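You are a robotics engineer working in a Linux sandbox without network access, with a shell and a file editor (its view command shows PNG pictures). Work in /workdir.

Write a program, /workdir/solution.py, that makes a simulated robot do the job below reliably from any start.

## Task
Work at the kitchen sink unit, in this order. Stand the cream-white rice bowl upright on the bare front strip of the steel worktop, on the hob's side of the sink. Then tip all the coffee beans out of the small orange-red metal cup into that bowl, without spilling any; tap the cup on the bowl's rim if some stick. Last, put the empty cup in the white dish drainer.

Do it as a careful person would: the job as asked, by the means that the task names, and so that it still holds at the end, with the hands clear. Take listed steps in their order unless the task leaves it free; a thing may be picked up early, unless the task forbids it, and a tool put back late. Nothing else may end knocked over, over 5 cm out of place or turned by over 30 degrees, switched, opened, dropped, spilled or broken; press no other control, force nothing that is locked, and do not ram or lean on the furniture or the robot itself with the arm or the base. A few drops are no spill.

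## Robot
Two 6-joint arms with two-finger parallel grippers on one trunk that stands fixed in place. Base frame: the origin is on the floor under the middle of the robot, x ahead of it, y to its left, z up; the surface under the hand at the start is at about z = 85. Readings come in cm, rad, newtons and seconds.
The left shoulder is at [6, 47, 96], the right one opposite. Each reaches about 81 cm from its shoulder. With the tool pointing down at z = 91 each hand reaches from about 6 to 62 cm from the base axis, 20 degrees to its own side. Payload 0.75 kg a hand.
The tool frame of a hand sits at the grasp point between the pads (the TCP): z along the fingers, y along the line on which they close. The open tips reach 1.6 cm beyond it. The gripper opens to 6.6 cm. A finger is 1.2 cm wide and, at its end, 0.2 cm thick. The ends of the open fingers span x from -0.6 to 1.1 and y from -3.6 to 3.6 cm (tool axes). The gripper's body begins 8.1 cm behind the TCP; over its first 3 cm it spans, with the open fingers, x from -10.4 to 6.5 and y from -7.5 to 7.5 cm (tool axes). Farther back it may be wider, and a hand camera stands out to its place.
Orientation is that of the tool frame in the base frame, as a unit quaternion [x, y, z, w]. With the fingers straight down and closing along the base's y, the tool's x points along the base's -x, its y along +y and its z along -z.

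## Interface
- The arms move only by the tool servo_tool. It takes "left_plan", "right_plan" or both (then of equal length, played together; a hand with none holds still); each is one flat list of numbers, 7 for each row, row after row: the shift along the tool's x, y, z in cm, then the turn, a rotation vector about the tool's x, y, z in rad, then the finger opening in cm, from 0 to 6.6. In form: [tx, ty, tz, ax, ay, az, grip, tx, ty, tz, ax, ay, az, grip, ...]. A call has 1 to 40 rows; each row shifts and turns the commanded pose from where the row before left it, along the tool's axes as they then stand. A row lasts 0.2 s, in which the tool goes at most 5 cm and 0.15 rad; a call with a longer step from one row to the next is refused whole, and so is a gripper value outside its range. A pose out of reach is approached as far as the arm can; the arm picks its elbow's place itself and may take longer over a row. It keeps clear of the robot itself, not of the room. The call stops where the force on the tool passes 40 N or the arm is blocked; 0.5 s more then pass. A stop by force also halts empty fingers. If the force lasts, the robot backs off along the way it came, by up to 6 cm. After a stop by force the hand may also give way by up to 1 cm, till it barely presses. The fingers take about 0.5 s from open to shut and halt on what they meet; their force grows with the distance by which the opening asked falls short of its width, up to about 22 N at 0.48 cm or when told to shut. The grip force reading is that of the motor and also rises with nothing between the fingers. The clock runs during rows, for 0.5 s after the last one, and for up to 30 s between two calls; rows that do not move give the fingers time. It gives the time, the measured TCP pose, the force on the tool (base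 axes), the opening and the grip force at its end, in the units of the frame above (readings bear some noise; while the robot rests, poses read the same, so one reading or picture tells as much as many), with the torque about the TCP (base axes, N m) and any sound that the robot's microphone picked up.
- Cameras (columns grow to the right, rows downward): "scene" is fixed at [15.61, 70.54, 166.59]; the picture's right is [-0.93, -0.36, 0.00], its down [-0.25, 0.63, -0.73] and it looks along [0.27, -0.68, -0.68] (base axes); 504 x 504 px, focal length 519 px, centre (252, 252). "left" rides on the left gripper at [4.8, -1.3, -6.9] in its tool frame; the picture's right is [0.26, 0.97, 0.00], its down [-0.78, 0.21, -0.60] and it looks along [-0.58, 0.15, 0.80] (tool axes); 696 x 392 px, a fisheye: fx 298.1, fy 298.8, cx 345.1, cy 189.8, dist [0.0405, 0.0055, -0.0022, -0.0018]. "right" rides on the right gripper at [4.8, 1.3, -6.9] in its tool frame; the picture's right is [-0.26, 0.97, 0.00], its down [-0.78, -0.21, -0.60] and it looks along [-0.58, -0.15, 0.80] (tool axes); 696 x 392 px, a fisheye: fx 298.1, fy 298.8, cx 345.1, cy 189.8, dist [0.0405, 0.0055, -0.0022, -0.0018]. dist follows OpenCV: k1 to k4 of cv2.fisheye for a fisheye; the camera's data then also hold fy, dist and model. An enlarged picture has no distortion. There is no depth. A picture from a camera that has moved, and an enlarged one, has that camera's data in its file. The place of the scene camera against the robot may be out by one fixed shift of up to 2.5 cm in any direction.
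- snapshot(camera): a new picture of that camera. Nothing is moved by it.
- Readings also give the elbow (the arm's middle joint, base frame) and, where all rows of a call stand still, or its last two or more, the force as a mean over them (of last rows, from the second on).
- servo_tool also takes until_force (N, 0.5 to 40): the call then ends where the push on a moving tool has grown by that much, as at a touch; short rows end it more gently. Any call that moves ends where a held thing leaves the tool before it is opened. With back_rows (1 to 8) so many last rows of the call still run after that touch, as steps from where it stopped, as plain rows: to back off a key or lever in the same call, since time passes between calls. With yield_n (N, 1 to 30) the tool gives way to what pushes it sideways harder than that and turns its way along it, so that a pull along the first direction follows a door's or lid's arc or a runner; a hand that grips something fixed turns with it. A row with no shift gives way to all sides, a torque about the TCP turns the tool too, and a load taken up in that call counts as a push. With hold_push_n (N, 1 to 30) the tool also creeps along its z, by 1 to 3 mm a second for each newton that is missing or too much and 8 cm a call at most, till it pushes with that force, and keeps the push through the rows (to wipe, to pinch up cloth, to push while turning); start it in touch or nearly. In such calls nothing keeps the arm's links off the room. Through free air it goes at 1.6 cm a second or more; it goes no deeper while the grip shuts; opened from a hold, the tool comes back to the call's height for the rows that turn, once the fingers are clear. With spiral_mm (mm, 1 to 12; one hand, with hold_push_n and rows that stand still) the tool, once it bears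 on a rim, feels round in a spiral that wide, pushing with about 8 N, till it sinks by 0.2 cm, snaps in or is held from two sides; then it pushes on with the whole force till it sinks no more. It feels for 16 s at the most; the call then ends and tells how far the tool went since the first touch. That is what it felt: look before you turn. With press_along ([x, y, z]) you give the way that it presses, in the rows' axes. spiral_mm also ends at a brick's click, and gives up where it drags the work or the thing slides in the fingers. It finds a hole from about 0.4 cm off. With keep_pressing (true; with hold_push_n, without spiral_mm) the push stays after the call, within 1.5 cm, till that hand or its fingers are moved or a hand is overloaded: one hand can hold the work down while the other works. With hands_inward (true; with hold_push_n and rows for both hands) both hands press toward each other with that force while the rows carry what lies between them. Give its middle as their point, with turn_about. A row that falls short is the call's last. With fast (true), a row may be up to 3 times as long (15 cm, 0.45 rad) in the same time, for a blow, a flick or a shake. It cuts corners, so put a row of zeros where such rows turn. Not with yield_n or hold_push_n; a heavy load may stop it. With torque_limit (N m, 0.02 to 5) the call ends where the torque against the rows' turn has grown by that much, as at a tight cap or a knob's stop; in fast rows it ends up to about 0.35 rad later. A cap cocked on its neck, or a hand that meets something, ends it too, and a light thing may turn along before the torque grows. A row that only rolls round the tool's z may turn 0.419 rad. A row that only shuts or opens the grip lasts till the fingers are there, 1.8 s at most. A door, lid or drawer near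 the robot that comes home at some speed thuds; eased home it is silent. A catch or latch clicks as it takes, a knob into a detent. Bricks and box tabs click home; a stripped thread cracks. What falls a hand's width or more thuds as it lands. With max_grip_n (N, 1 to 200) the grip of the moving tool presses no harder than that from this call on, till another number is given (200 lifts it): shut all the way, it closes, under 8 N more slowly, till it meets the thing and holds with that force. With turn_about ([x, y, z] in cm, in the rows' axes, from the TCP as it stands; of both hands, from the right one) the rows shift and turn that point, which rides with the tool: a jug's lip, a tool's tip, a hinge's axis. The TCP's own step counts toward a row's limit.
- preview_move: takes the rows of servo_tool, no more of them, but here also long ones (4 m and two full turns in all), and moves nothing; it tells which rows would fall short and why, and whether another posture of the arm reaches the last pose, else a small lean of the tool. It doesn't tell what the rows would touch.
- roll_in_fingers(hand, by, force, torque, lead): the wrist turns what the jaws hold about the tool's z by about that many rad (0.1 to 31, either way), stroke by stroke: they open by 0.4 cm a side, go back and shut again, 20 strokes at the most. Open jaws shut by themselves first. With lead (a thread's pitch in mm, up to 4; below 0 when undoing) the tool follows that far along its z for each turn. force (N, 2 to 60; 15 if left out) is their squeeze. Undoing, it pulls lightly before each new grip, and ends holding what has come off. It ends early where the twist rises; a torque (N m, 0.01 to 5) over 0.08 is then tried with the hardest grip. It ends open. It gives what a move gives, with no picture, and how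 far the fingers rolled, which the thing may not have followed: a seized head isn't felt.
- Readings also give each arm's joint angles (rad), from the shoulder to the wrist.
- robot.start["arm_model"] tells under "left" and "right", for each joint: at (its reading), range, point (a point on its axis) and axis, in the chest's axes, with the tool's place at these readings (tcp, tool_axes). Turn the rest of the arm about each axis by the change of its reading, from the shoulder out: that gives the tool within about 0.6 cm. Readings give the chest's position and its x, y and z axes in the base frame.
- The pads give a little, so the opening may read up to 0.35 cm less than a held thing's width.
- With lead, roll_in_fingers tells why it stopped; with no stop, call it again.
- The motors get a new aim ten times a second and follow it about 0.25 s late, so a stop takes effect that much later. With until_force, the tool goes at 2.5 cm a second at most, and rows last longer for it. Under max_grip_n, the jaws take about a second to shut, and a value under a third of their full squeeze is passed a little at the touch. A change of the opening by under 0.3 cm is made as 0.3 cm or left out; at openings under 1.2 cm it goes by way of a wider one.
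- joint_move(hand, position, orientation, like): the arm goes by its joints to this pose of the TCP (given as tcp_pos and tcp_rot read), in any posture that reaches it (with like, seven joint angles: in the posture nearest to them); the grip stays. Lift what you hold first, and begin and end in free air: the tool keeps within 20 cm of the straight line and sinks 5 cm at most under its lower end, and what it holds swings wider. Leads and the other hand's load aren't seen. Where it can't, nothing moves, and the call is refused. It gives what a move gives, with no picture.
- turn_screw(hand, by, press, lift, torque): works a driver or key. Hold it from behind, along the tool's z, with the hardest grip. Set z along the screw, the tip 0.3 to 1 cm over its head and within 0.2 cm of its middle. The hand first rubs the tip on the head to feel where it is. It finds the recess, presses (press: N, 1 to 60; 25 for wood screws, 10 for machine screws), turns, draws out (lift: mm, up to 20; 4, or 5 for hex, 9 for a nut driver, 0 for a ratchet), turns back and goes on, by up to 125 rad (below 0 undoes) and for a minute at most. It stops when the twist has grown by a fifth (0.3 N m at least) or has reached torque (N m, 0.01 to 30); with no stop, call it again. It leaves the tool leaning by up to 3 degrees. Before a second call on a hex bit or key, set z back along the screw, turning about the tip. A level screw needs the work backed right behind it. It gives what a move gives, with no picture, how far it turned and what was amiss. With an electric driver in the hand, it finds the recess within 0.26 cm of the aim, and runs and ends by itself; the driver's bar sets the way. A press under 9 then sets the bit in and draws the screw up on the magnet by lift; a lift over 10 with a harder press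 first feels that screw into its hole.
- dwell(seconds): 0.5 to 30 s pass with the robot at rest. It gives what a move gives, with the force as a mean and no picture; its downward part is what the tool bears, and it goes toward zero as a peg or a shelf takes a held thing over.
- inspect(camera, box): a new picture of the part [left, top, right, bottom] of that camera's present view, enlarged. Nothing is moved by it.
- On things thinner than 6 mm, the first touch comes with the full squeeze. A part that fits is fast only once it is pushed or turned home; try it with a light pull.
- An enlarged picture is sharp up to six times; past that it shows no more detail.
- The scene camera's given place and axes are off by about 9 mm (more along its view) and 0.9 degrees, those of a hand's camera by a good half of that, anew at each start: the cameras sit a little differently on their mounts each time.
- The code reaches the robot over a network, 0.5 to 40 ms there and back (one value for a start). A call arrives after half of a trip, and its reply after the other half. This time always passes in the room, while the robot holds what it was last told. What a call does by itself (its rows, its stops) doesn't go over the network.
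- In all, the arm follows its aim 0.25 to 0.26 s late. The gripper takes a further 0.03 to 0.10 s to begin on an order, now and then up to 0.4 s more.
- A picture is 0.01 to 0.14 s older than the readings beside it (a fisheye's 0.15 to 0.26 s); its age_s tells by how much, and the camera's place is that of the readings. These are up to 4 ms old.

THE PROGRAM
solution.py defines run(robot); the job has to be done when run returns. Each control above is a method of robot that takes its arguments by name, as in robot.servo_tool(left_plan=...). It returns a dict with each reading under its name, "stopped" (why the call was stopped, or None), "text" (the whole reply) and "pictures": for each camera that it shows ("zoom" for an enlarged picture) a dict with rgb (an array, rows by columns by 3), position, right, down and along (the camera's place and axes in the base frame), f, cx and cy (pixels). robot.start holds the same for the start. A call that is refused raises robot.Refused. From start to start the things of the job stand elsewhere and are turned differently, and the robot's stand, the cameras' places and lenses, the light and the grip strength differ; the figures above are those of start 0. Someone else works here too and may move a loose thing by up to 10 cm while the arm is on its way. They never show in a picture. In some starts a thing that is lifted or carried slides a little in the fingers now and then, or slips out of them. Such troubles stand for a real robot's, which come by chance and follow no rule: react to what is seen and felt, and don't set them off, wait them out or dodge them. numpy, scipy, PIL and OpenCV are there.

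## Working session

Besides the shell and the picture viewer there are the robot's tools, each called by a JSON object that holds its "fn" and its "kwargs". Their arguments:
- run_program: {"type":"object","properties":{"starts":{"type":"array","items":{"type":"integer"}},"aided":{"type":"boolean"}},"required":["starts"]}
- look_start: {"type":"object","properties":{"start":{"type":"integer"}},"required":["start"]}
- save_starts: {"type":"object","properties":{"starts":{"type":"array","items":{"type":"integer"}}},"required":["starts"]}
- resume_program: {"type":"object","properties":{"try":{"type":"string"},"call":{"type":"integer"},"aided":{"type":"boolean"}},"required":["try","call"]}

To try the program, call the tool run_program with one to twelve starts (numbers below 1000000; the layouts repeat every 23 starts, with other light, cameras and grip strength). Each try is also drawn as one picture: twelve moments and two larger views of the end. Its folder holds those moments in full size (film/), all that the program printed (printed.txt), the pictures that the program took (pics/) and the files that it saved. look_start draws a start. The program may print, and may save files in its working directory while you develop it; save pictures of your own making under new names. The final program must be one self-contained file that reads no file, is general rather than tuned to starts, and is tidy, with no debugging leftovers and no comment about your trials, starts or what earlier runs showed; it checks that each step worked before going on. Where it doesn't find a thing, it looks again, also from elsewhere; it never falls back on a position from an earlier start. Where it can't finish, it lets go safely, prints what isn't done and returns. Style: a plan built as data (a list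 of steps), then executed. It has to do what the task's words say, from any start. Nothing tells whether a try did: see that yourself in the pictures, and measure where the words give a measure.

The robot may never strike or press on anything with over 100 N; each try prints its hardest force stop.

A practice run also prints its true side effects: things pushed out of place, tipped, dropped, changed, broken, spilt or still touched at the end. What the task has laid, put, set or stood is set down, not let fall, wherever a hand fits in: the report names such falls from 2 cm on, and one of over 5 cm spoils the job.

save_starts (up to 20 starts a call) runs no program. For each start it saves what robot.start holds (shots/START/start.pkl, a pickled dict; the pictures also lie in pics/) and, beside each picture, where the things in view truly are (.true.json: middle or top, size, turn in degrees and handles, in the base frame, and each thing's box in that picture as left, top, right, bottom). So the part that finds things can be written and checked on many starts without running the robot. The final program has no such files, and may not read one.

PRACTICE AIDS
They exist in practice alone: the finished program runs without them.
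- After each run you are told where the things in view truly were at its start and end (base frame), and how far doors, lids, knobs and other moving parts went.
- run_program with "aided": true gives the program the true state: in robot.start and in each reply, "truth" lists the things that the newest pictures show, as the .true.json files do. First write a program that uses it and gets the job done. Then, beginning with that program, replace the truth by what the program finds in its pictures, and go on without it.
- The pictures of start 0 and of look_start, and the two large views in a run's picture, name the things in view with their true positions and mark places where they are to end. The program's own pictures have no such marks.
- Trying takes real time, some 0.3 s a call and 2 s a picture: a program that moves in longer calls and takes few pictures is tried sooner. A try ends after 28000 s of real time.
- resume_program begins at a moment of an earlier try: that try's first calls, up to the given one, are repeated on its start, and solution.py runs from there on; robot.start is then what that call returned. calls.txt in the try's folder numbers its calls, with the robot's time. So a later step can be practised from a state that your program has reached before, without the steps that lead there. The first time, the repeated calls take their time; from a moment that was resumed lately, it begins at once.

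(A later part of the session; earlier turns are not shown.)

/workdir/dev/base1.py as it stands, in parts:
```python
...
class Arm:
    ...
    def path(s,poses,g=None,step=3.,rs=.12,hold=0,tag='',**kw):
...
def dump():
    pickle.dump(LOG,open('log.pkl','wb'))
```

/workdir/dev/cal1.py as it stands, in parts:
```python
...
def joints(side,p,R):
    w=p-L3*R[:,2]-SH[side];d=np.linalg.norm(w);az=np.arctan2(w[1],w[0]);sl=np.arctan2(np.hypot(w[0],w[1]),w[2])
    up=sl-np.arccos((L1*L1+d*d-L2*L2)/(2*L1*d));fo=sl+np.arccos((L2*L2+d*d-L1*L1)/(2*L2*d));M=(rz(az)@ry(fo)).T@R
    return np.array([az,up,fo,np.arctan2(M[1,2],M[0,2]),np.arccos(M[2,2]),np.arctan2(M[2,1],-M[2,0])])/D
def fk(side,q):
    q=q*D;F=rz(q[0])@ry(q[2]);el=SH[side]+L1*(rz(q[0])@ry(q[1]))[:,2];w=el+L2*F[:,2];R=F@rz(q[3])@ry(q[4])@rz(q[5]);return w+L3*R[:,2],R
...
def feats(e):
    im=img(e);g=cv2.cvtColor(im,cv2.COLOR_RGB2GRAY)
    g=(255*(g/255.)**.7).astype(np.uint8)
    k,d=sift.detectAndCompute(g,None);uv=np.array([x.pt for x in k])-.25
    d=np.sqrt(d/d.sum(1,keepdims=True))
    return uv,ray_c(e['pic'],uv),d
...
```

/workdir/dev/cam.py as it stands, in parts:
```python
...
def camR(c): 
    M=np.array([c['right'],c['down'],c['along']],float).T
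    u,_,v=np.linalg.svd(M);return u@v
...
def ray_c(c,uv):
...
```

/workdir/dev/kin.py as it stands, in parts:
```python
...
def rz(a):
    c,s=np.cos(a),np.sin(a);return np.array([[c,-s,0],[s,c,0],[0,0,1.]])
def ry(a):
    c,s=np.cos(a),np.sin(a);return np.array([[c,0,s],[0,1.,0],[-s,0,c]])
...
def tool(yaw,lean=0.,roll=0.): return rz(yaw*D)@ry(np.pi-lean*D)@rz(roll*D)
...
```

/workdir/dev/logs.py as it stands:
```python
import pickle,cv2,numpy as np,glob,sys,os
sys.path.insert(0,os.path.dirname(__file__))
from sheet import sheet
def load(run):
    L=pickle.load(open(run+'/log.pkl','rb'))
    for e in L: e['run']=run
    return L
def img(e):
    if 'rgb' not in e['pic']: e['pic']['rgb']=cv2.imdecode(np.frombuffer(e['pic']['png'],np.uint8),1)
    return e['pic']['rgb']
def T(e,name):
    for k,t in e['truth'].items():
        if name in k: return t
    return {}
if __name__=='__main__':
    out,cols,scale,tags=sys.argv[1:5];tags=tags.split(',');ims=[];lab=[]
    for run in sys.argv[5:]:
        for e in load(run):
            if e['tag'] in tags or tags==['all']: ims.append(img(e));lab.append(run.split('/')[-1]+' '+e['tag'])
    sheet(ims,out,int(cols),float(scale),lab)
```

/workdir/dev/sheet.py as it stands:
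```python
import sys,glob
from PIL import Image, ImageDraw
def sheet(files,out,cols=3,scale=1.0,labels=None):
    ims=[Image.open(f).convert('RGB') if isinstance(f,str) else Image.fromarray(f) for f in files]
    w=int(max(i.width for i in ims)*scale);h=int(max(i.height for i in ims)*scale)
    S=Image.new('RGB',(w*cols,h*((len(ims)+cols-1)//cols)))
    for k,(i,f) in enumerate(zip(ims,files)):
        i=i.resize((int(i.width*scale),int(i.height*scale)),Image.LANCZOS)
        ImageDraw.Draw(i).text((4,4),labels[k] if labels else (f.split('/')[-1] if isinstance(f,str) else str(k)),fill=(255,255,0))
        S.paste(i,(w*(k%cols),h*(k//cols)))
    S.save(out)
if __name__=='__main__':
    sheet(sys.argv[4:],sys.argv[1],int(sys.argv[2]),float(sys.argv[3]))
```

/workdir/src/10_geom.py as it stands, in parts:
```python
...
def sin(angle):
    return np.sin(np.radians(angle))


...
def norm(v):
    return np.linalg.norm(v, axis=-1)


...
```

{"fn": "run_program", "kwargs": {"starts": [24,26,27,28,29,30,31,32,33,36], "aided": true}}

```text
start 24: the program ran to its end; ended at 134 s after 72 calls; force stops 0; side effects: none; picture: runs/012_start24/film.png
truly, at the start (base frame, cm): rice bowl middle [51.0, 2.9, 89.0], turned 0.0 degrees; steel worktop top [32.0, -28.0, 85.0], turned 0.0 degrees; coffee bean cup middle [27.3, 0.9, 87.7], turned 137.0 degrees; dish drainer middle [54.7, 2.7, 90.1], turned 8.0 degrees; induction hob lower button middle [41.7, -33.2, 86.6], slid to -0.0 (shut 0.0, open 0.2); induction hob higher button middle [41.7, -37.2, 86.6], slid to -0.0 (shut 0.0, open 0.2); induction hob power button middle [41.7, -42.2, 86.6], slid to -0.0 (shut 0.0, open 0.2); drip tub middle [54.7, 2.7, 89.6], turned 8.0 degrees; kitchen tap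 spout middle [58.8, 34.3, 97.7], turned to 0.0 degrees (shut -35.0, open 35.0)
truly, at the end (base frame, cm): rice bowl middle [51.0, 2.9, 89.0], turned 0.0 degrees; steel worktop top [32.0, -28.0, 85.0], turned 0.0 degrees; coffee bean cup middle [27.3, 0.9, 87.7], turned 137.0 degrees; dish drainer middle [54.7, 2.7, 90.1], turned 8.0 degrees; induction hob power button middle [41.7, -42.2, 86.6], slid to -0.0 (shut 0.0, open 0.2); induction hob higher button middle [41.7, -37.2, 86.6], slid to -0.0 (shut 0.0, open 0.2); induction hob lower button middle [41.7, -33.2, 86.6], slid to -0.0 (shut 0.0, open 0.2); kitchen tap spout middle [58.8, 34.3, 97.7], turned to 0.0 degrees (shut -35.0, open 35.0)
truly, parts that move: induction hob lower button slides from 0 (shut) to 2 (open) mm: -0 at the start, -0 to -0 on the way, -0 at the end; induction hob higher button slides from 0 (shut) to 2 (open) mm: -0 at the start, -0 to -0 on the way, -0 at the end; induction hob power button slides from 0 (shut) to 2 (open) mm: -0 at the start, -0 to -0 on the way, -0 at the end; kitchen tap spout turns from -35 (shut) to 35 (open) degrees: 0 at the start, 0 to 0 on the way, 0 at the end; kitchen tap lever turns from 0 (shut) to 25 (open) degrees: -0 at the start, -0 to -0 on the way, -0 at the end; kitchen tap heat collar turns from -40 (shut) to 40 (open) degrees: -0 at the start, -0 to -0 on the way, -0 at the end; kitchen light switch turns from -5 (shut) to 5 (open) degrees: 5 at the start, 5 to 5 on the way, 5 at the end

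start 26: the program ran to its end; ended at 69 s after 37 calls; force stops 0; side effects: none; picture: runs/012_start26/film.png
truly, at the start (base frame, cm): rice bowl middle [56.0, 2.9, 89.0], turned 0.0 degrees; steel worktop top [37.0, -28.0, 85.0], turned 0.0 degrees; coffee bean cup middle [33.8, -0.7, 87.5], turned -176.0 degrees; dish drainer middle [59.7, 2.7, 90.1], turned 8.0 degrees; induction hob lower button middle [46.7, -33.2, 86.6], slid to -0.0 (shut 0.0, open 0.2); induction hob higher button middle [46.7, -37.2, 86.6], slid to -0.0 (shut 0.0, open 0.2); drip tub middle [59.7, 2.7, 89.6], turned 8.0 degrees
truly, at the end (base frame, cm): rice bowl middle [56.0, 2.9, 89.0], turned 0.0 degrees; steel worktop top [37.0, -28.0, 85.0], turned 0.0 degrees; coffee bean cup middle [33.8, -0.7, 87.5], turned -176.0 degrees; dish drainer middle [59.7, 2.7, 90.1], turned 8.0 degrees; induction hob power button middle [46.7, -42.2, 86.6], slid to -0.0 (shut 0.0, open 0.2); induction hob higher button middle [46.7, -37.2, 86.6], slid to -0.0 (shut 0.0, open 0.2); induction hob lower button middle [46.7, -33.2, 86.6], slid to -0.0 (shut 0.0, open 0.2); kitchen tap spout middle [63.8, 34.3, 97.7], turned to 0.0 degrees (shut -35.0, open 35.0)
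truly, parts that move: induction hob lower button slides from 0 (shut) to 2 (open) mm: -0 at the start, -0 to -0 on the way, -0 at the end; induction hob higher button slides from 0 (shut) to 2 (open) mm: -0 at the start, -0 to -0 on the way, -0 at the end; kitchen tap spout turns from -35 (shut) to 35 (open) degrees: 0 at the start, 0 to 0 on the way, 0 at the end; induction hob power button slides from 0 (shut) to 2 (open) mm: -0 at the start, -0 to -0 on the way, -0 at the end

start 27: the program ran to its end; ended at 69 s after 37 calls; force stops 0; side effects: none; picture: runs/012_start27/film.png
truly, at the start (base frame, cm): rice bowl middle [56.0, -2.1, 89.0], turned 0.0 degrees; steel worktop top [37.0, -33.0, 85.0], turned 0.0 degrees; coffee bean cup middle [33.6, -4.1, 87.5], turned 123.0 degrees; dish drainer middle [59.7, -2.3, 90.1], turned 8.0 degrees; induction hob lower button middle [46.7, -38.2, 86.6], slid to -0.0 (shut 0.0, open 0.2); induction hob higher button middle [46.7, -42.2, 86.6], slid to -0.0 (shut 0.0, open 0.2); kitchen tap spout middle [63.8, 29.3, 97.7], turned to 0.0 degrees (shut -35.0, open 35.0); induction hob power button middle [46.7, -47.2, 86.6], slid to -0.0 (shut 0.0, open 0.2)
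truly, at the end (base frame, cm): rice bowl middle [56.0, -2.1, 89.0], turned 0.0 degrees; steel worktop top [37.0, -33.0, 85.0], turned 0.0 degrees; coffee bean cup middle [33.6, -4.1, 87.5], turned 123.0 degrees; dish drainer middle [59.7, -2.3, 90.1], turned 8.0 degrees; induction hob higher button middle [46.7, -42.2, 86.6], slid to -0.0 (shut 0.0, open 0.2); induction hob power button middle [46.7, -47.2, 86.6], slid to -0.0 (shut 0.0, open 0.2); induction hob lower button middle [46.7, -38.2, 86.6], slid to -0.0 (shut 0.0, open 0.2); kitchen light switch middle [26.3, -83.3, 122.3], turned to 5.0 degrees (shut -5.0, open 5.0)
truly, parts that move: induction hob lower button slides from 0 (shut) to 2 (open) mm: -0 at the start, -0 to -0 on the way, -0 at the end; induction hob higher button slides from 0 (shut) to 2 (open) mm: -0 at the start, -0 to -0 on the way, -0 at the end; kitchen tap spout turns from -35 (shut) to 35 (open) degrees: 0 at the start, 0 to 0 on the way, 0 at the end; induction hob power button slides from 0 (shut) to 2 (open) mm: -0 at the start, -0 to -0 on the way, -0 at the end; kitchen tap lever turns from 0 (shut) to 25 (open) degrees: -0 at the start, -0 to -0 on the way, -0 at the end; kitchen light switch turns from -5 (shut) to 5 (open) degrees: 5 at the start, 5 to 5 on the way, 5 at the end

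start 28: the program ran to its end; ended at 69 s after 37 calls; force stops 0; side effects: none; picture: runs/012_start28/film.png
truly, at the start (base frame, cm): rice bowl middle [51.0, -2.1, 89.0], turned 0.0 degrees; steel worktop top [32.0, -33.0, 85.0], turned 0.0 degrees; coffee bean cup middle [27.0, -13.0, 87.7], turned -117.0 degrees; dish drainer middle [54.7, -2.3, 90.1], turned 8.0 degrees; induction hob lower button middle [41.7, -38.2, 86.6], slid to -0.0 (shut 0.0, open 0.2); kitchen tap spout middle [58.8, 29.3, 97.7], turned to 0.0 degrees (shut -35.0, open 35.0); induction hob higher button middle [41.7, -42.2, 86.6], slid to -0.0 (shut 0.0, open 0.2); induction hob power button middle [41.7, -47.2, 86.6], slid to -0.0 (shut 0.0, open 0.2); drip tub middle [54.7, -2.3, 89.6], turned 8.0 degrees
truly, at the end (base frame, cm): rice bowl middle [51.0, -2.1, 89.0], turned 0.0 degrees; steel worktop top [32.0, -33.0, 85.0], turned 0.0 degrees; coffee bean cup middle [27.0, -13.0, 87.7], turned -117.0 degrees; dish drainer middle [54.7, -2.3, 90.1], turned 8.0 degrees; induction hob higher button middle [41.7, -42.2, 86.6], slid to -0.0 (shut 0.0, open 0.2); induction hob power button middle [41.7, -47.2, 86.6], slid to -0.0 (shut 0.0, open 0.2); induction hob lower button middle [41.7, -38.2, 86.6], slid to -0.0 (shut 0.0, open 0.2); kitchen tap spout middle [58.8, 29.3, 97.7], turned to 0.0 degrees (shut -35.0, open 35.0)
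truly, parts that move: induction hob lower button slides from 0 (shut) to 2 (open) mm: -0 at the start, -0 to -0 on the way, -0 at the end; kitchen tap spout turns from -35 (shut) to 35 (open) degrees: 0 at the start, 0 to 0 on the way, 0 at the end; induction hob higher button slides from 0 (shut) to 2 (open) mm: -0 at the start, -0 to -0 on the way, -0 at the end; induction hob power button slides from 0 (shut) to 2 (open) mm: -0 at the start, -0 to -0 on the way, -0 at the end; kitchen tap lever turns from 0 (shut) to 25 (open) degrees: -0 at the start, -0 to -0 on the way, -0 at the end; kitchen tap heat collar turns from -40 (shut) to 40 (open) degrees: -0 at the start, -0 to -0 on the way, -0 at the end

start 29: the program ran to its end; ended at 69 s after 37 calls; force stops 0; side effects: none; picture: runs/012_start29/film.png
truly, at the start (base frame, cm): rice bowl middle [56.0, -7.1, 89.0], turned 0.0 degrees; steel worktop top [37.0, -38.0, 85.0], turned 0.0 degrees; coffee bean cup middle [32.7, -1.5, 87.7], turned -11.0 degrees; dish drainer middle [59.7, -7.3, 90.1], turned 8.0 degrees; induction hob lower button middle [46.7, -43.2, 86.6], slid to -0.0 (shut 0.0, open 0.2); induction hob higher button middle [46.7, -47.2, 86.6], slid to -0.0 (shut 0.0, open 0.2); induction hob power button middle [46.7, -52.2, 86.6], slid to -0.0 (shut 0.0, open 0.2); kitchen tap spout middle [63.8, 24.3, 97.7], turned to 0.0 degrees (shut -35.0, open 35.0)
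truly, at the end (base frame, cm): rice bowl middle [56.0, -7.1, 89.0], turned 0.0 degrees; steel worktop top [37.0, -38.0, 85.0], turned 0.0 degrees; coffee bean cup middle [32.7, -1.5, 87.7], turned -11.0 degrees; dish drainer middle [59.7, -7.3, 90.1], turned 8.0 degrees; induction hob lower button middle [46.7, -43.2, 86.6], slid to -0.0 (shut 0.0, open 0.2); induction hob higher button middle [46.7, -47.2, 86.6], slid to -0.0 (shut 0.0, open 0.2); induction hob power button middle [46.7, -52.2, 86.6], slid to -0.0 (shut 0.0, open 0.2)
truly, parts that move: induction hob lower button slides from 0 (shut) to 2 (open) mm: -0 at the start, -0 to -0 on the way, -0 at the end; induction hob higher button slides from 0 (shut) to 2 (open) mm: -0 at the start, -0 to -0 on the way, -0 at the end; induction hob power button slides from 0 (shut) to 2 (open) mm: -0 at the start, -0 to -0 on the way, -0 at the end; kitchen tap spout turns from -35 (shut) to 35 (open) degrees: 0 at the start, 0 to 0 on the way, 0 at the end; kitchen tap lever turns from 0 (shut) to 25 (open) degrees: -0 at the start, -0 to -0 on the way, -0 at the end; kitchen tap heat collar turns from -40 (shut) to 40 (open) degrees: -0 at the start, -0 to -0 on the way, -0 at the end

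start 30: the program ran to its end; ended at 68 s after 37 calls; force stops 0; side effects: none; picture: runs/012_start30/film.png
truly, at the start (base frame, cm): rice bowl middle [51.0, -2.1, 89.0], turned 0.0 degrees; steel worktop top [32.0, -33.0, 85.0], turned 0.0 degrees; coffee bean cup middle [26.9, -8.2, 87.8], turned -113.0 degrees; dish drainer middle [54.7, -2.3, 90.1], turned 8.0 degrees; induction hob lower button middle [41.7, -38.2, 86.6], slid to -0.0 (shut 0.0, open 0.2); kitchen tap spout middle [58.8, 29.3, 97.7], turned to 0.0 degrees (shut -35.0, open 35.0); induction hob higher button middle [41.7, -42.2, 86.6], slid to -0.0 (shut 0.0, open 0.2); drip tub middle [54.7, -2.3, 89.6], turned 8.0 degrees; induction hob power button middle [41.7, -47.2, 86.6], slid to -0.0 (shut 0.0, open 0.2)
truly, at the end (base frame, cm): rice bowl middle [51.0, -2.1, 89.0], turned 0.0 degrees; steel worktop top [32.0, -33.0, 85.0], turned 0.0 degrees; coffee bean cup middle [26.9, -8.2, 87.8], turned -113.0 degrees; dish drainer middle [54.7, -2.3, 90.1], turned 8.0 degrees; induction hob higher button middle [41.7, -42.2, 86.6], slid to -0.0 (shut 0.0, open 0.2); induction hob power button middle [41.7, -47.2, 86.6], slid to -0.0 (shut 0.0, open 0.2); induction hob lower button middle [41.7, -38.2, 86.6], slid to -0.0 (shut 0.0, open 0.2); kitchen tap spout middle [58.8, 29.3, 97.7], turned to 0.0 degrees (shut -35.0, open 35.0)
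truly, parts that move: induction hob lower button slides from 0 (shut) to 2 (open) mm: -0 at the start, -0 to -0 on the way, -0 at the end; kitchen tap spout turns from -35 (shut) to 35 (open) degrees: 0 at the start, 0 to 0 on the way, 0 at the end; induction hob higher button slides from 0 (shut) to 2 (open) mm: -0 at the start, -0 to -0 on the way, -0 at the end; induction hob power button slides from 0 (shut) to 2 (open) mm: -0 at the start, -0 to -0 on the way, -0 at the end; kitchen tap lever turns from 0 (shut) to 25 (open) degrees: -0 at the start, -0 to -0 on the way, -0 at the end; kitchen tap heat collar turns from -40 (shut) to 40 (open) degrees: -0 at the start, -0 to -0 on the way, -0 at the end

start 31: the program ran to its end; ended at 70 s after 37 calls; force stops 0; side effects: none; picture: runs/012_start31/film.png
truly, at the start (base frame, cm): rice bowl middle [56.0, 2.9, 89.0], turned 0.0 degrees; steel worktop top [37.0, -28.0, 85.0], turned 0.0 degrees; coffee bean cup middle [32.6, -16.5, 87.7], turned -137.0 degrees; dish drainer middle [59.7, 2.7, 90.1], turned 8.0 degrees; induction hob lower button middle [46.7, -33.2, 86.6], slid to -0.0 (shut 0.0, open 0.2); induction hob higher button middle [46.7, -37.2, 86.6], slid to -0.0 (shut 0.0, open 0.2); kitchen tap spout middle [63.8, 34.3, 97.7], turned to 0.0 degrees (shut -35.0, open 35.0); induction hob power button middle [46.7, -42.2, 86.6], slid to -0.0 (shut 0.0, open 0.2)
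truly, at the end (base frame, cm): rice bowl middle [56.0, 2.9, 89.0], turned 0.0 degrees; steel worktop top [37.0, -28.0, 85.0], turned 0.0 degrees; coffee bean cup middle [32.6, -16.5, 87.7], turned -137.0 degrees; dish drainer middle [59.7, 2.7, 90.1], turned 8.0 degrees; induction hob power button middle [46.7, -42.2, 86.6], slid to -0.0 (shut 0.0, open 0.2); induction hob higher button middle [46.7, -37.2, 86.6], slid to -0.0 (shut 0.0, open 0.2); induction hob lower button middle [46.7, -33.2, 86.6], slid to -0.0 (shut 0.0, open 0.2); kitchen tap spout middle [63.8, 34.3, 97.7], turned to 0.0 degrees (shut -35.0, open 35.0)
truly, parts that move: induction hob lower button slides from 0 (shut) to 2 (open) mm: -0 at the start, -0 to -0 on the way, -0 at the end; induction hob higher button slides from 0 (shut) to 2 (open) mm: -0 at the start, -0 to -0 on the way, -0 at the end; kitchen tap spout turns from -35 (shut) to 35 (open) degrees: 0 at the start, 0 to 0 on the way, 0 at the end; induction hob power button slides from 0 (shut) to 2 (open) mm: -0 at the start, -0 to -0 on the way, -0 at the end

start 32: the program ran to its end; ended at 68 s after 37 calls; force stops 0; side effects: none; picture: runs/012_start32/film.png
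truly, at the start (base frame, cm): rice bowl middle [56.0, -2.1, 89.0], turned 0.0 degrees; steel worktop top [37.0, -33.0, 85.0], turned 0.0 degrees; coffee bean cup middle [31.6, -4.0, 87.8], turned 94.0 degrees; dish drainer middle [59.7, -2.3, 90.1], turned 8.0 degrees; drip tub middle [59.7, -2.3, 89.6], turned 8.0 degrees; induction hob lower button middle [46.7, -38.2, 86.6], slid to -0.0 (shut 0.0, open 0.2)
truly, at the end (base frame, cm): rice bowl middle [56.0, -2.1, 89.0], turned 0.0 degrees; steel worktop top [37.0, -33.0, 85.0], turned 0.0 degrees; coffee bean cup middle [31.6, -4.0, 87.8], turned 94.0 degrees; dish drainer middle [59.7, -2.3, 90.1], turned 8.0 degrees; induction hob higher button middle [46.7, -42.2, 86.6], slid to -0.0 (shut 0.0, open 0.2); induction hob power button middle [46.7, -47.2, 86.6], slid to -0.0 (shut 0.0, open 0.2); induction hob lower button middle [46.7, -38.2, 86.6], slid to -0.0 (shut 0.0, open 0.2)
truly, parts that move: induction hob lower button slides from 0 (shut) to 2 (open) mm: -0 at the start, -0 to -0 on the way, -0 at the end; induction hob higher button slides from 0 (shut) to 2 (open) mm: -0 at the start, -0 to -0 on the way, -0 at the end; induction hob power button slides from 0 (shut) to 2 (open) mm: -0 at the start, -0 to -0 on the way, -0 at the end; kitchen tap spout turns from -35 (shut) to 35 (open) degrees: 0 at the start, 0 to 0 on the way, 0 at the end; kitchen tap lever turns from 0 (shut) to 25 (open) degrees: -0 at the start, -0 to -0 on the way, -0 at the end

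start 33: the program ran to its end; ended at 134 s after 72 calls; force stops 0; side effects: none; picture: runs/012_start33/film.png
truly, at the start (base frame, cm): rice bowl middle [51.0, 2.9, 89.0], turned 0.0 degrees; steel worktop top [32.0, -28.0, 85.0], turned 0.0 degrees; coffee bean cup middle [29.3, 6.6, 87.5], turned -16.0 degrees; dish drainer middle [54.7, 2.7, 90.1], turned 8.0 degrees; induction hob lower button middle [41.7, -33.2, 86.6], slid to -0.0 (shut 0.0, open 0.2); kitchen tap spout middle [58.8, 34.3, 97.7], turned to 0.0 degrees (shut -35.0, open 35.0); induction hob higher button middle [41.7, -37.2, 86.6], slid to -0.0 (shut 0.0, open 0.2); induction hob power button middle [41.7, -42.2, 86.6], slid to -0.0 (shut 0.0, open 0.2); drip tub middle [54.7, 2.7, 89.6], turned 8.0 degrees; kitchen tap lever middle [70.7, 36.0, 103.6], turned to -0.0 degrees (shut 0.0, open 25.0)
truly, at the end (base frame, cm): rice bowl middle [51.0, 2.9, 89.0], turned 0.0 degrees; steel worktop top [32.0, -28.0, 85.0], turned 0.0 degrees; coffee bean cup middle [29.3, 6.6, 87.5], turned -16.0 degrees; dish drainer middle [54.7, 2.7, 90.1], turned 8.0 degrees; induction hob power button middle [41.7, -42.2, 86.6], slid to -0.0 (shut 0.0, open 0.2); induction hob higher button middle [41.7, -37.2, 86.6], slid to -0.0 (shut 0.0, open 0.2); induction hob lower button middle [41.7, -33.2, 86.6], slid to -0.0 (shut 0.0, open 0.2); kitchen tap spout middle [58.8, 34.3, 97.7], turned to 0.0 degrees (shut -35.0, open 35.0)
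truly, parts that move: induction hob lower button slides from 0 (shut) to 2 (open) mm: -0 at the start, -0 to -0 on the way, -0 at the end; kitchen tap spout turns from -35 (shut) to 35 (open) degrees: 0 at the start, 0 to 0 on the way, 0 at the end; induction hob higher button slides from 0 (shut) to 2 (open) mm: -0 at the start, -0 to -0 on the way, -0 at the end; induction hob power button slides from 0 (shut) to 2 (open) mm: -0 at the start, -0 to -0 on the way, -0 at the end; kitchen tap lever turns from 0 (shut) to 25 (open) degrees: -0 at the start, -0 to -0 on the way, -0 at the end; kitchen tap heat collar turns from -40 (shut) to 40 (open) degrees: -0 at the start, -0 to -0 on the way, -0 at the end

start 36: the program ran to its end; ended at 133 s after 72 calls; force stops 0; side effects: none; picture: runs/012_start36/film.png
truly, at the start (base frame, cm): rice bowl middle [51.0, 17.9, 89.0], turned 0.0 degrees; steel worktop top [32.0, -13.0, 85.0], turned 0.0 degrees; coffee bean cup middle [27.2, 19.8, 87.7], turned 137.0 degrees; dish drainer middle [54.7, 17.7, 90.1], turned 8.0 degrees; induction hob power button middle [41.7, -27.2, 86.6], slid to -0.0 (shut 0.0, open 0.2); induction hob higher button middle [41.7, -22.2, 86.6], slid to -0.0 (shut 0.0, open 0.2); induction hob lower button middle [41.7, -18.2, 86.6], slid to -0.0 (shut 0.0, open 0.2); drip tub middle [54.7, 17.7, 89.6], turned 8.0 degrees
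truly, at the end (base frame, cm): rice bowl middle [51.0, 17.9, 89.0], turned 0.0 degrees; steel worktop top [32.0, -13.0, 85.0], turned 0.0 degrees; coffee bean cup middle [27.2, 19.8, 87.7], turned 137.0 degrees; dish drainer middle [54.7, 17.7, 90.1], turned 8.0 degrees; induction hob power button middle [41.7, -27.2, 86.6], slid to -0.0 (shut 0.0, open 0.2); kitchen tap spout middle [58.8, 49.3, 97.7], turned to 0.0 degrees (shut -35.0, open 35.0); induction hob higher button middle [41.7, -22.2, 86.6], slid to -0.0 (shut 0.0, open 0.2); induction hob lower button middle [41.7, -18.2, 86.6], slid to -0.0 (shut 0.0, open 0.2)
truly, parts that move: induction hob power button slides from 0 (shut) to 2 (open) mm: -0 at the start, -0 to -0 on the way, -0 at the end; induction hob higher button slides from 0 (shut) to 2 (open) mm: -0 at the start, -0 to -0 on the way, -0 at the end; induction hob lower button slides from 0 (shut) to 2 (open) mm: -0 at the start, -0 to -0 on the way, -0 at the end; kitchen tap spout turns from -35 (shut) to 35 (open) degrees: 0 at the start, 0 to 0 on the way, 0 at the end; kitchen tap lever turns from 0 (shut) to 25 (open) degrees: -0 at the start, -0 to -0 on the way, -0 at the end; kitchen tap heat collar turns from -40 (shut) to 40 (open) degrees: -0 at the start, -0 to -0 on the way, -0 at the end; window crescent latch turns from 0 (shut) to 170 (open) degrees: -0 at the start, -0 to -0 on the way, -0 at the end
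```

```bash
cd /workdir && python3 dev/logs.py /tmp/a.png 4 0.56 all runs/012_start26; cat > dev/cal2.py <<'E'
import sys,glob,time;sys.path.insert(0,'dev')
from cal1 import *
def matches(E):
    F=[feats(e) for e in E];I=[];J=[];A=[];B=[]
    for i,j in itertools.combinations(range(len(E)),2):
        for m,n in cv2.BFMatcher().knnMatch(F[i][2],F[j][2],k=2):
            if m.distance<.8*n.distance and np.linalg.norm(F[i][0][m.queryIdx]-F[j][0][m.trainIdx])>4:
                I.append(i);J.append(j);A.append(F[i][1][m.queryIdx]);B.append(F[j][1][m.trainIdx])
    return tuple(map(np.array,(I,J,A,B)))
def sagv(q):
    # gravity lever arms, roughly normalised
    q=q*D;F=ry(q[2]);R=F@rz(q[3])@ry(q[4]);z=R[:,2];g=np.array([0,0,-1.]);m=np.cross(z,g)
    th=m[1];te=np.sin(q[2])+.4*th;ts=np.sin(q[1])+.7*te
    return np.array([0,ts,te,m@F[:,2],m@(F@rz(q[3]))[:,1],0])
def model(q,x):
    return q+x[:6]+np.r_[0,x[12:16],0]*sagv(q)
def solve(E,M,side,use=None,sag=(.01,.01,.01,.01)):
    I,J,A,B=M
    if use is not None: k=np.isin(I,use)&np.isin(J,use);I,J,A,B=I[k],J[k],A[k],B[k]
    p,R=E[0]['arms'][side][:2];mp=np.array([4.8,1.3 if side=='right' else -1.3,-6.9]);mp=R.T@(E[0]['pic']['position']-p);mR=R.T@camR(E[0]['pic'])
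    Q=[]
    for e in E:
        R=camR(e['pic'])@mR.T;Q.append(joints(side,e['pic']['position']-R@mp,R))
    def cams(x):
        o=[fk(side,model(q,x)) for q in Q];dR=cv2.Rodrigues(x[9:12]*D)[0]
        return np.array([p+R@(mp+x[6:9]) for p,R in o]),np.array([R@dR@mR for p,R in o])
    def epi(x):
        P,Rs=cams(x);a=np.einsum('nij,nj->ni',Rs[I],A);b=np.einsum('nij,nj->ni',Rs[J],B);t=P[J]-P[I]
        na,nb=np.cross(t,a),np.cross(t,b)
        return (na*b).sum(1)/np.sqrt((na**2).sum(1)+(nb**2).sum(1))/D
    sig=np.r_[1,1,1,3,3,3,.5,.5,.5,.4,.4,.4,sag];x=np.zeros(16)
    for s in (2,1,.5,.25,.12,.12):
        def res(x):
            r=epi(x)/s;return np.r_[r/np.sqrt(1+r*r/2),x/sig*2]
        o=least_squares(res,x,max_nfev=15);x=o.x
    r=epi(x);ok=np.abs(r)<.3
    return x,r,ok,cams,o
if __name__=='__main__':
  for run in sys.argv[1:]:
    L=load(run)
    for side in('right','left'):
        E=[e for e in L if e['cam']==side]
        if not E: continue
        M=matches(E)
        for sag in ((.01,)*4,(1,1,1,1)):
            x,r,ok,cams,o=solve(E,M,side,sag=sag)
            print(run[-2:],side[0],'n',len(r),'in',ok.sum(),'med %.3f'%np.median(np.abs(r[ok])),'dq',x[1:6],'mount',x[6:9],x[9:12],'sag',x[12:])
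        print('     per view',np.bincount(np.r_[M[0][ok],M[1][ok]]))
E
python3 dev/cal2.py runs/012_*
```

```text
24 r n 10563 in 3031 med 0.053 dq [-0.11 -0.68 -3.46 -0.12 -3.3 ] mount [0.08 0.55 0.27] [ 0.27  0.4  -0.09] sag [-0.  0.  0. -0.]
24 r n 10563 in 3025 med 0.053 dq [ 0.04 -0.95 -3.46 -0.1  -3.3 ] mount [0.06 0.55 0.3 ] [ 0.27  0.42 -0.09] sag [-0.06  0.31  0.03 -0.11]
     per view [348 399 392 248 265 460 442 276 319 609 412 328 324 415 144 330 339]
24 l n 8982 in 1936 med 0.069 dq [-0.11 -0.28  1.22  0.18  2.86] mount [ 0.37 -0.41  0.62] [-0.38 -0.14  0.07] sag [ 0. -0. -0.  0.]
24 l n 8982 in 1929 med 0.068 dq [-0.19 -0.03  1.23  0.09  2.86] mount [ 0.36 -0.41  0.62] [-0.38 -0.11  0.07] sag [ 0.06 -0.2   0.01  0.19]
     per view [350 380 235 251 308 241 166 168 106 247 175 258 283 246  83 198 163]
26 r n 9904 in 2195 med 0.049 dq [ 0.09  0.23 -1.36  0.9   2.22] mount [-0.52  0.39  0.17] [0.46 0.38 0.01] sag [-0. -0.  0. -0.]
26 r n 9904 in 2200 med 0.049 dq [ 0.27  0.24 -1.36  0.94  2.23] mount [-0.52  0.39  0.15] [0.46 0.37 0.01] sag [-0.14  0.01 -0.01 -0.04]
     per view [316 307 373 233 219 314 259 247 119 423 179 149 297 362 129 272 202]
27 r n 9944 in 2331 med 0.065 dq [-0.22 -0.3  -1.93  3.22 -0.17] mount [ 0.02  0.3  -0.09] [ 0.25 -0.45 -0.02] sag [-0.  0.  0. -0.]
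27 r n 9944 in 2335 med 0.063 dq [-0.15 -0.66 -1.93  3.27 -0.17] mount [ 0.02  0.31 -0.06] [ 0.25 -0.45 -0.02] sag [-0.02  0.33  0.02 -0.18]
     per view [251 229 370 258 234 329 286 355 111 500 162 301 247 360 129 344 204]
28 r n 10292 in 2122 med 0.064 dq [-0.22 -0.97  3.42  0.22  0.2 ] mount [-0.22 -0.03 -0.34] [0.14 0.36 0.  ] sag [-0.  0. -0.  0.]
28 r n 10292 in 2121 med 0.063 dq [-0.06 -0.91  3.42  0.2   0.21] mount [-0.23 -0.03 -0.33] [0.14 0.37 0.  ] sag [-0.17 -0.06 -0.02  0.1 ]
     per view [257 199 256 200 174 260 333 284 260 479 332 246 212 238 103 270 139]
29 r n 11442 in 2810 med 0.055 dq [-0.34  0.05  0.5  -1.96 -0.04] mount [ 0.26 -0.17 -0.37] [ 0.31 -0.41  0.01] sag [-0.  0.  0.  0.]
29 r n 11442 in 2811 med 0.055 dq [-0.13  0.14  0.5  -1.99 -0.04] mount [ 0.24 -0.17 -0.32] [ 0.31 -0.38  0.01] sag [-0.09  0.03  0.09  0.07]
     per view [285 263 353 315 317 491 343 451 122 555 276 374 332 466 152 334 193]
30 r n 10134 in 2310 med 0.069 dq [ 0.06  0.04 -0.09  1.2   2.4 ] mount [ 0.11 -0.2   0.65] [-0.06 -0.4   0.05] sag [ 0. -0.  0. -0.]
30 r n 10134 in 2312 med 0.069 dq [-0.11  0.22 -0.09  1.21  2.4 ] mount [ 0.12 -0.2   0.61] [-0.06 -0.43  0.05] sag [ 0.12 -0.19 -0.03 -0.  ]
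     per view [288 258 324 204 182 272 337 320 261 520 378 225 203 248 136 279 189]
31 r n 10180 in 2439 med 0.065 dq [ 0.12 -0.05 -1.13 -0.33  0.42] mount [-0.09  0.38  0.27] [-0.05 -0.24 -0.01] sag [-0.  0.  0. -0.]
31 r n 10180 in 2443 med 0.064 dq [ 0.49 -0.03 -1.12 -0.29  0.43] mount [-0.1   0.38  0.29] [-0.05 -0.25 -0.01] sag [-0.27  0.06  0.04 -0.02]
     per view [366 382 342 238 237 352 256 321 169 492 191 200 304 308 154 329 245]
32 r n 11020 in 2734 med 0.060 dq [-0.31 -0.22 -0.03 -1.75  0.6 ] mount [-0.37 -0.56  0.53] [ 0.24 -0.03  0.04] sag [-0. -0.  0. -0.]
32 r n 11020 in 2735 med 0.059 dq [-0.27 -0.33 -0.03 -1.66  0.61] mount [-0.36 -0.56  0.46] [ 0.24 -0.06  0.04] sag [-0.08  0.02 -0.07 -0.14]
     per view [449 371 316 330 237 466 326 355 119 546 228 248 344 428 140 367 200]
33 r n 10555 in 2781 med 0.058 dq [ 0.53  0.44 -2.29  0.05 -0.29] mount [-0.12  0.35 -0.28] [-0.13 -0.13 -0.03] sag [-0.  0. -0.  0.]
33 r n 10555 in 2789 med 0.056 dq [ 0.79  0.95 -2.28  0.01 -0.24] mount [-0.14  0.38 -0.31] [-0.09 -0.11 -0.03] sag [-0.27 -0.42 -0.06  0.25]
     per view [379 435 369 251 186 412 401 232 355 579 365 216 323 341 122 283 329]
33 l n 8961 in 1938 med 0.071 dq [-0.09 -0.43  0.86  2.19  2.98] mount [ 0.42 -0.13 -0.56] [-0.15  0.3   0.05] sag [-0.  0. -0.  0.]
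33 l n 8961 in 1936 med 0.070 dq [ 0.04 -0.42  0.84  2.16  2.97] mount [ 0.4  -0.13 -0.53] [-0.15  0.31  0.05] sag [-0.1  -0.    0.    0.06]
     per view [321 324 261 343 322 246 160 138  85 227 165 217 248 261 112 198 244]
36 r n 9847 in 2769 med 0.052 dq [ 0.12 -0.13  2.05  0.95 -0.02] mount [-0.8  -0.05  0.59] [ 0.17 -0.05 -0.01] sag [-0. -0.  0. -0.]
36 r n 9847 in 2767 med 0.051 dq [ 0.25 -0.17  2.05  0.98 -0.01] mount [-0.81 -0.05  0.6 ] [ 0.17 -0.06 -0.01] sag [-0.05  0.11  0.03 -0.08]
     per view [310 300 468 380 142 381 341 246 373 461 417 272 333 377 196 217 320]
36 l n 10953 in 2203 med 0.065 dq [-0.19 -0.29  3.4  -0.78 -2.32] mount [-0.19  0.41 -0.11] [-0.02 -0.02 -0.06] sag [-0. -0. -0.  0.]
36 l n 10953 in 2208 med 0.062 dq [ 0.16  0.01  3.38 -0.8  -2.31] mount [-0.17  0.42 -0.11] [-0.02 -0.05 -0.06] sag [-0.32 -0.25 -0.02  0.17]
     per view [396 415 262 288 340 198 197 175  75 202 260 333 239 347 177 244 268]
```

View /tmp/a.png

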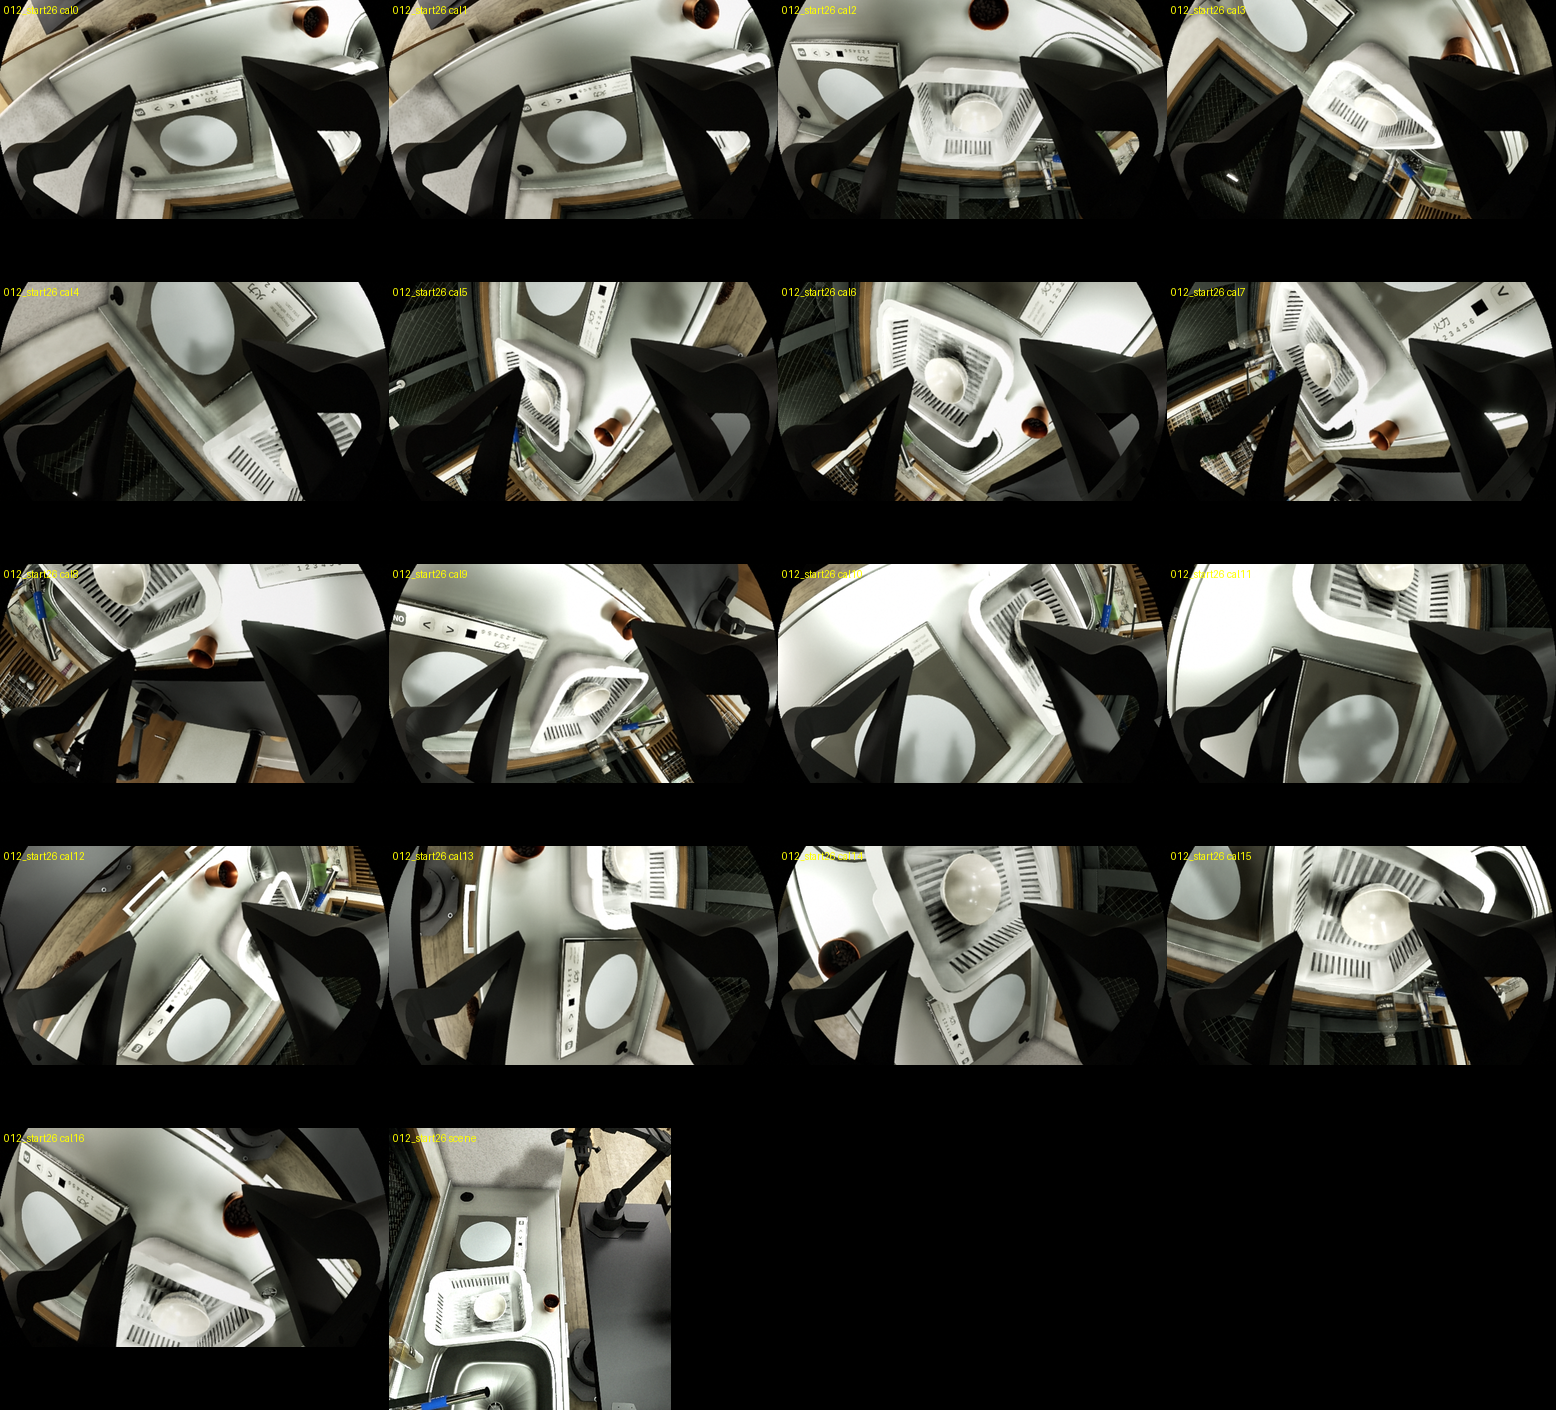

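```bash
cd /workdir && cat > dev/cal3.py <<'E'
import sys,glob,time;sys.path.insert(0,'dev')
from cal2 import *
from kin import tool
data=[]
for run in sorted(glob.glob('runs/012_*')):
    L=load(run)
    for side in('right','left'):
        E=[e for e in L if e['cam']==side]
        if E:
            M=matches(E);x=solve(E,M,side)[0]
            for e in E: e['pic'].pop('rgb');e['pic'].pop('png')
            data.append((E,M,side,x))
pickle.dump(data,open('/tmp/caldata.pkl','wb'))
E
python3 dev/cal3.py; cat > dev/cal4.py <<'E'
import sys,glob,time;sys.path.insert(0,'dev')
from cal2 import *
from kin import tool
data=pickle.load(open('/tmp/caldata.pkl','rb'))
W=[((33,-10,88),(15,55,0)),((36,-30,95),(0,55,0)),((39,-30,95),(0,12,-180)),((37,-30,95),(0,75,-180)),((52,0,91),(40,23,-90)),((59,6,90),(50,55,0))]
def err(side,x,y):
    m=1 if side=='right' else -1;o=[]
    for p,(a,b,c) in W:
        q=joints(side,np.array(p)*[1,m,1.],tool(m*a,b,m*c));o.append(np.linalg.norm(fk(side,model(q,x))[0]-fk(side,model(q,y))[0]))
    return max(o),np.linalg.norm(x[6:9]-y[6:9])
for use in eval(sys.argv[1]):
    r=np.array([err(side,x,solve(E,M,side,use)[0]) for E,M,side,x in data]);print(use,'\n tcp',r[:,0],'\n mount',r[:,1])
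E
python3 dev/cal4.py "[[0,2,3,5,6,9,12,13,14,15],[0,2,3,6,9,12,13,15],[0,2,5,6,7,9,12,13],[0,2,3,5,6,7,9,12,13,15,16],[0,2,5,6,9,10,13,15]]"
```

```text
[0, 2, 3, 5, 6, 9, 12, 13, 14, 15] 
 tcp [0.29 0.22 0.06 0.05 0.07 0.22 0.3  0.06 0.17 0.02 0.47 0.15 0.4 ] 
 mount [0.1  0.09 0.01 0.16 0.04 0.14 0.23 0.13 0.07 0.07 0.55 0.01 0.18]
[0, 2, 3, 6, 9, 12, 13, 15] 
 tcp [0.33 0.38 0.02 0.11 0.06 0.14 0.16 0.2  0.19 0.17 0.18 0.05 0.38] 
 mount [0.12 0.28 0.02 0.15 0.05 0.1  0.09 0.14 0.12 0.1  0.6  0.05 0.79]
[0, 2, 5, 6, 7, 9, 12, 13] 
 tcp [0.13 1.22 0.26 0.13 0.2  0.29 0.41 0.38 0.14 0.06 0.21 0.03 0.94] 
 mount [0.1  0.82 0.04 0.19 0.1  0.16 0.07 0.18 0.05 0.12 0.72 0.04 0.74]
[0, 2, 3, 5, 6, 7, 9, 12, 13, 15, 16] 
 tcp [0.16 0.14 0.06 0.09 0.08 0.1  0.22 0.06 0.02 0.12 0.06 0.04 0.35] 
 mount [0.09 0.2  0.01 0.02 0.05 0.04 0.2  0.07 0.03 0.07 0.02 0.03 0.13]
[0, 2, 5, 6, 9, 10, 13, 15] 
 tcp [0.45 0.46 0.1  0.35 0.16 0.08 0.18 0.49 0.16 0.49 0.83 0.07 0.22] 
 mount [0.11 0.73 0.02 0.25 0.14 0.07 0.17 0.06 0.07 0.02 0.54 0.06 1.02]
```

```bash
cd /workdir && cat > dev/cal5.py <<'E'
import sys,glob,time;sys.path.insert(0,'dev')
from cal2 import *
from scipy import ndimage
def matches2(E,ratio=.8,up=1):
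    G=[cv2.cvtColor(img(e),cv2.COLOR_RGB2GRAY) for e in E]
    top=np.sort(G,0)[-2];free=cv2.erode((top>90).astype(np.uint8),np.ones((9,9)))
    F=[]
    for e,g in zip(E,G):
        k,d=cv2.SIFT_create(contrastThreshold=.015).detectAndCompute((255*(g/255.)**.7).astype(np.uint8),free);uv=np.array([x.pt for x in k])-.25
        F.append((uv,ray_c(e['pic'],uv),np.sqrt(d/d.sum(1,keepdims=True))))
    I=[];J=[];A=[];B=[]
    for i,j in itertools.combinations(range(len(E)),2):
        dist=np.sqrt(np.maximum(2-2*F[i][2]@F[j][2].T,0));b=dist.argmin(1);two=np.partition(dist,1,1)[:,:2]
        a=np.flatnonzero((two[:,0]<ratio*two[:,1])&(dist.argmin(0)[b]==np.arange(len(b))));b=b[a]
        _,u=np.unique(F[i][0][a],axis=0,return_index=True);a,b=a[u],b[u]
        I+=[i]*len(a);J+=[j]*len(a);A+=list(F[i][1][a]);B+=list(F[j][1][b])
    return tuple(map(np.array,(I,J,A,B))),free
if __name__=='__main__':
    data=[];fr=[]
    for run in sorted(glob.glob('runs/012_*')):
        L=load(run)
        for side in('right','left'):
            E=[e for e in L if e['cam']==side]
            if E:
                M,free=matches2(E);x,r,ok,cams,o=solve(E,M,side);fr.append(img(E[0])//2+free[...,None]*100)
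                print(run[-2:],side[0],'n',len(r),'in',ok.sum(),'med %.3f'%np.median(np.abs(r[ok])),'dq',x[1:6],'mount',x[6:9],x[9:12])
                for e in E: e['pic'].pop('rgb');e['pic'].pop('png')
                data.append((E,M,side,x))
    pickle.dump(data,open('/tmp/caldata.pkl','wb'));sheet(fr,'/tmp/a.png',5,.4)
E
python3 dev/cal5.py; python3 dev/cal4.py "[[0,2,3,5,6,9,12,13,14,15],[0,2,3,6,9,12,13,15],[0,2,5,6,7,9,12,13],[0,2,3,5,6,7,9,12,13,15,16],[0,2,5,6,9,10,13,15]]"
```

```text
24 r n 6474 in 2524 med 0.054 dq [-0.08 -0.65 -3.45 -0.12 -3.31] mount [0.08 0.54 0.27] [ 0.27  0.39 -0.09]
24 l n 5294 in 1741 med 0.067 dq [-0.09 -0.26  1.22  0.19  2.88] mount [ 0.39 -0.38  0.62] [-0.36 -0.16  0.07]
26 r n 5564 in 1902 med 0.047 dq [ 0.12  0.24 -1.36  0.91  2.22] mount [-0.53  0.39  0.17] [0.46 0.39 0.01]
27 r n 5702 in 1999 med 0.065 dq [-0.27 -0.34 -1.93  3.22 -0.19] mount [ 0.03  0.3  -0.07] [ 0.24 -0.47 -0.02]
28 r n 5737 in 1770 med 0.063 dq [-0.21 -0.96  3.42  0.21  0.2 ] mount [-0.23 -0.02 -0.35] [0.15 0.38 0.  ]
29 r n 6652 in 2467 med 0.055 dq [-0.35  0.04  0.49 -1.95 -0.04] mount [ 0.26 -0.17 -0.37] [ 0.31 -0.4   0.01]
30 r n 6170 in 1947 med 0.069 dq [ 0.06  0.05 -0.07  1.2   2.41] mount [ 0.11 -0.2   0.64] [-0.06 -0.42  0.05]
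31 r n 6065 in 2079 med 0.065 dq [ 0.13 -0.03 -1.12 -0.32  0.43] mount [-0.08  0.38  0.27] [-0.06 -0.24 -0.01]
32 r n 6432 in 2290 med 0.060 dq [-0.29 -0.21 -0.04 -1.75  0.6 ] mount [-0.36 -0.56  0.55] [ 0.25 -0.04  0.04]
33 r n 6276 in 2299 med 0.060 dq [ 0.5   0.43 -2.29  0.05 -0.29] mount [-0.12  0.37 -0.27] [-0.11 -0.13 -0.03]
33 l n 5506 in 1823 med 0.068 dq [-0.12 -0.46  0.86  2.19  3.01] mount [ 0.43 -0.11 -0.54] [-0.14  0.27  0.05]
36 r n 5503 in 2259 med 0.052 dq [ 0.16 -0.09  2.04  0.94 -0.01] mount [-0.81 -0.05  0.59] [ 0.16 -0.04 -0.01]
36 l n 6144 in 1993 med 0.062 dq [-0.19 -0.28  3.38 -0.78 -2.31] mount [-0.18  0.42 -0.09] [-0.01 -0.03 -0.06]
[0, 2, 3, 5, 6, 9, 12, 13, 14, 15] 
 tcp [0.26 0.2  0.05 0.04 0.07 0.16 0.2  0.05 0.08 0.17 0.05 0.09 0.33] 
 mount [0.07 0.13 0.02 0.1  0.05 0.11 0.1  0.1  0.05 0.09 0.08 0.03 0.18]
[0, 2, 3, 6, 9, 12, 13, 15] 
 tcp [0.34 0.18 0.03 0.08 0.11 0.17 0.06 0.22 0.2  0.19 0.13 0.1  0.36] 
 mount [0.09 0.13 0.02 0.11 0.07 0.12 0.11 0.13 0.11 0.09 0.08 0.07 0.16]
[0, 2, 5, 6, 7, 9, 12, 13] 
 tcp [0.05 0.2  0.23 0.23 0.2  0.21 0.5  0.36 0.13 0.58 0.17 0.02 0.04] 
 mount [0.08 0.25 0.04 0.15 0.11 0.1  0.07 0.18 0.06 0.15 0.45 0.07 0.15]
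[0, 2, 3, 5, 6, 7, 9, 12, 13, 15, 16] 
 tcp [0.22 0.15 0.02 0.03 0.09 0.14 0.24 0.03 0.03 0.08 0.04 0.05 0.32] 
 mount [0.09 0.13 0.01 0.01 0.07 0.05 0.2  0.05 0.04 0.07 0.05 0.04 0.13]
[0, 2, 5, 6, 9, 10, 13, 15] 
 tcp [0.25 0.07 0.08 0.03 0.16 0.05 0.17 0.46 0.2  0.44 0.13 0.06 0.16] 
 mount [0.07 0.08 0.01 0.13 0.16 0.09 0.15 0.02 0.08 0.04 0.09 0.08 0.12]
```

```bash
cd /workdir && python3 - <<'E'
import sys,glob;sys.path.insert(0,'dev')
from logs import *
def copper(rgb):
    f=cv2.GaussianBlur(rgb.astype(np.float32),(0,0),.8);g=f.mean(2)
    sel=(g>100)&(f.max(2)<250)&(f.max(2)-f.min(2)<.3*g);w=np.median(f[sel]/g[sel,None],axis=0);f=f/w
    return (f[...,0]-f[...,1])/(f[...,0]+f[...,1]+16)
ims=[];lab=[]
for run,tags in (('runs/012_start29',('cal0','cal5','cal9','cal16')),('runs/011_start29',('cup_top','cup_pre8','cup_lift','poured')),('runs/011_start32',('cup_top','cup_pre8','bowl_side','poured'))):
    E=[e for e in load(run) if e['tag'] in tags]
    ims+=[img(e) for e in E]+[cv2.applyColorMap(np.clip(copper(img(e))*500,0,255).astype(np.uint8),cv2.COLORMAP_JET)[...,::-1].copy() for e in E]
sheet(ims,'/tmp/a.png',4,.56)
E
```

```text
(no output)
```

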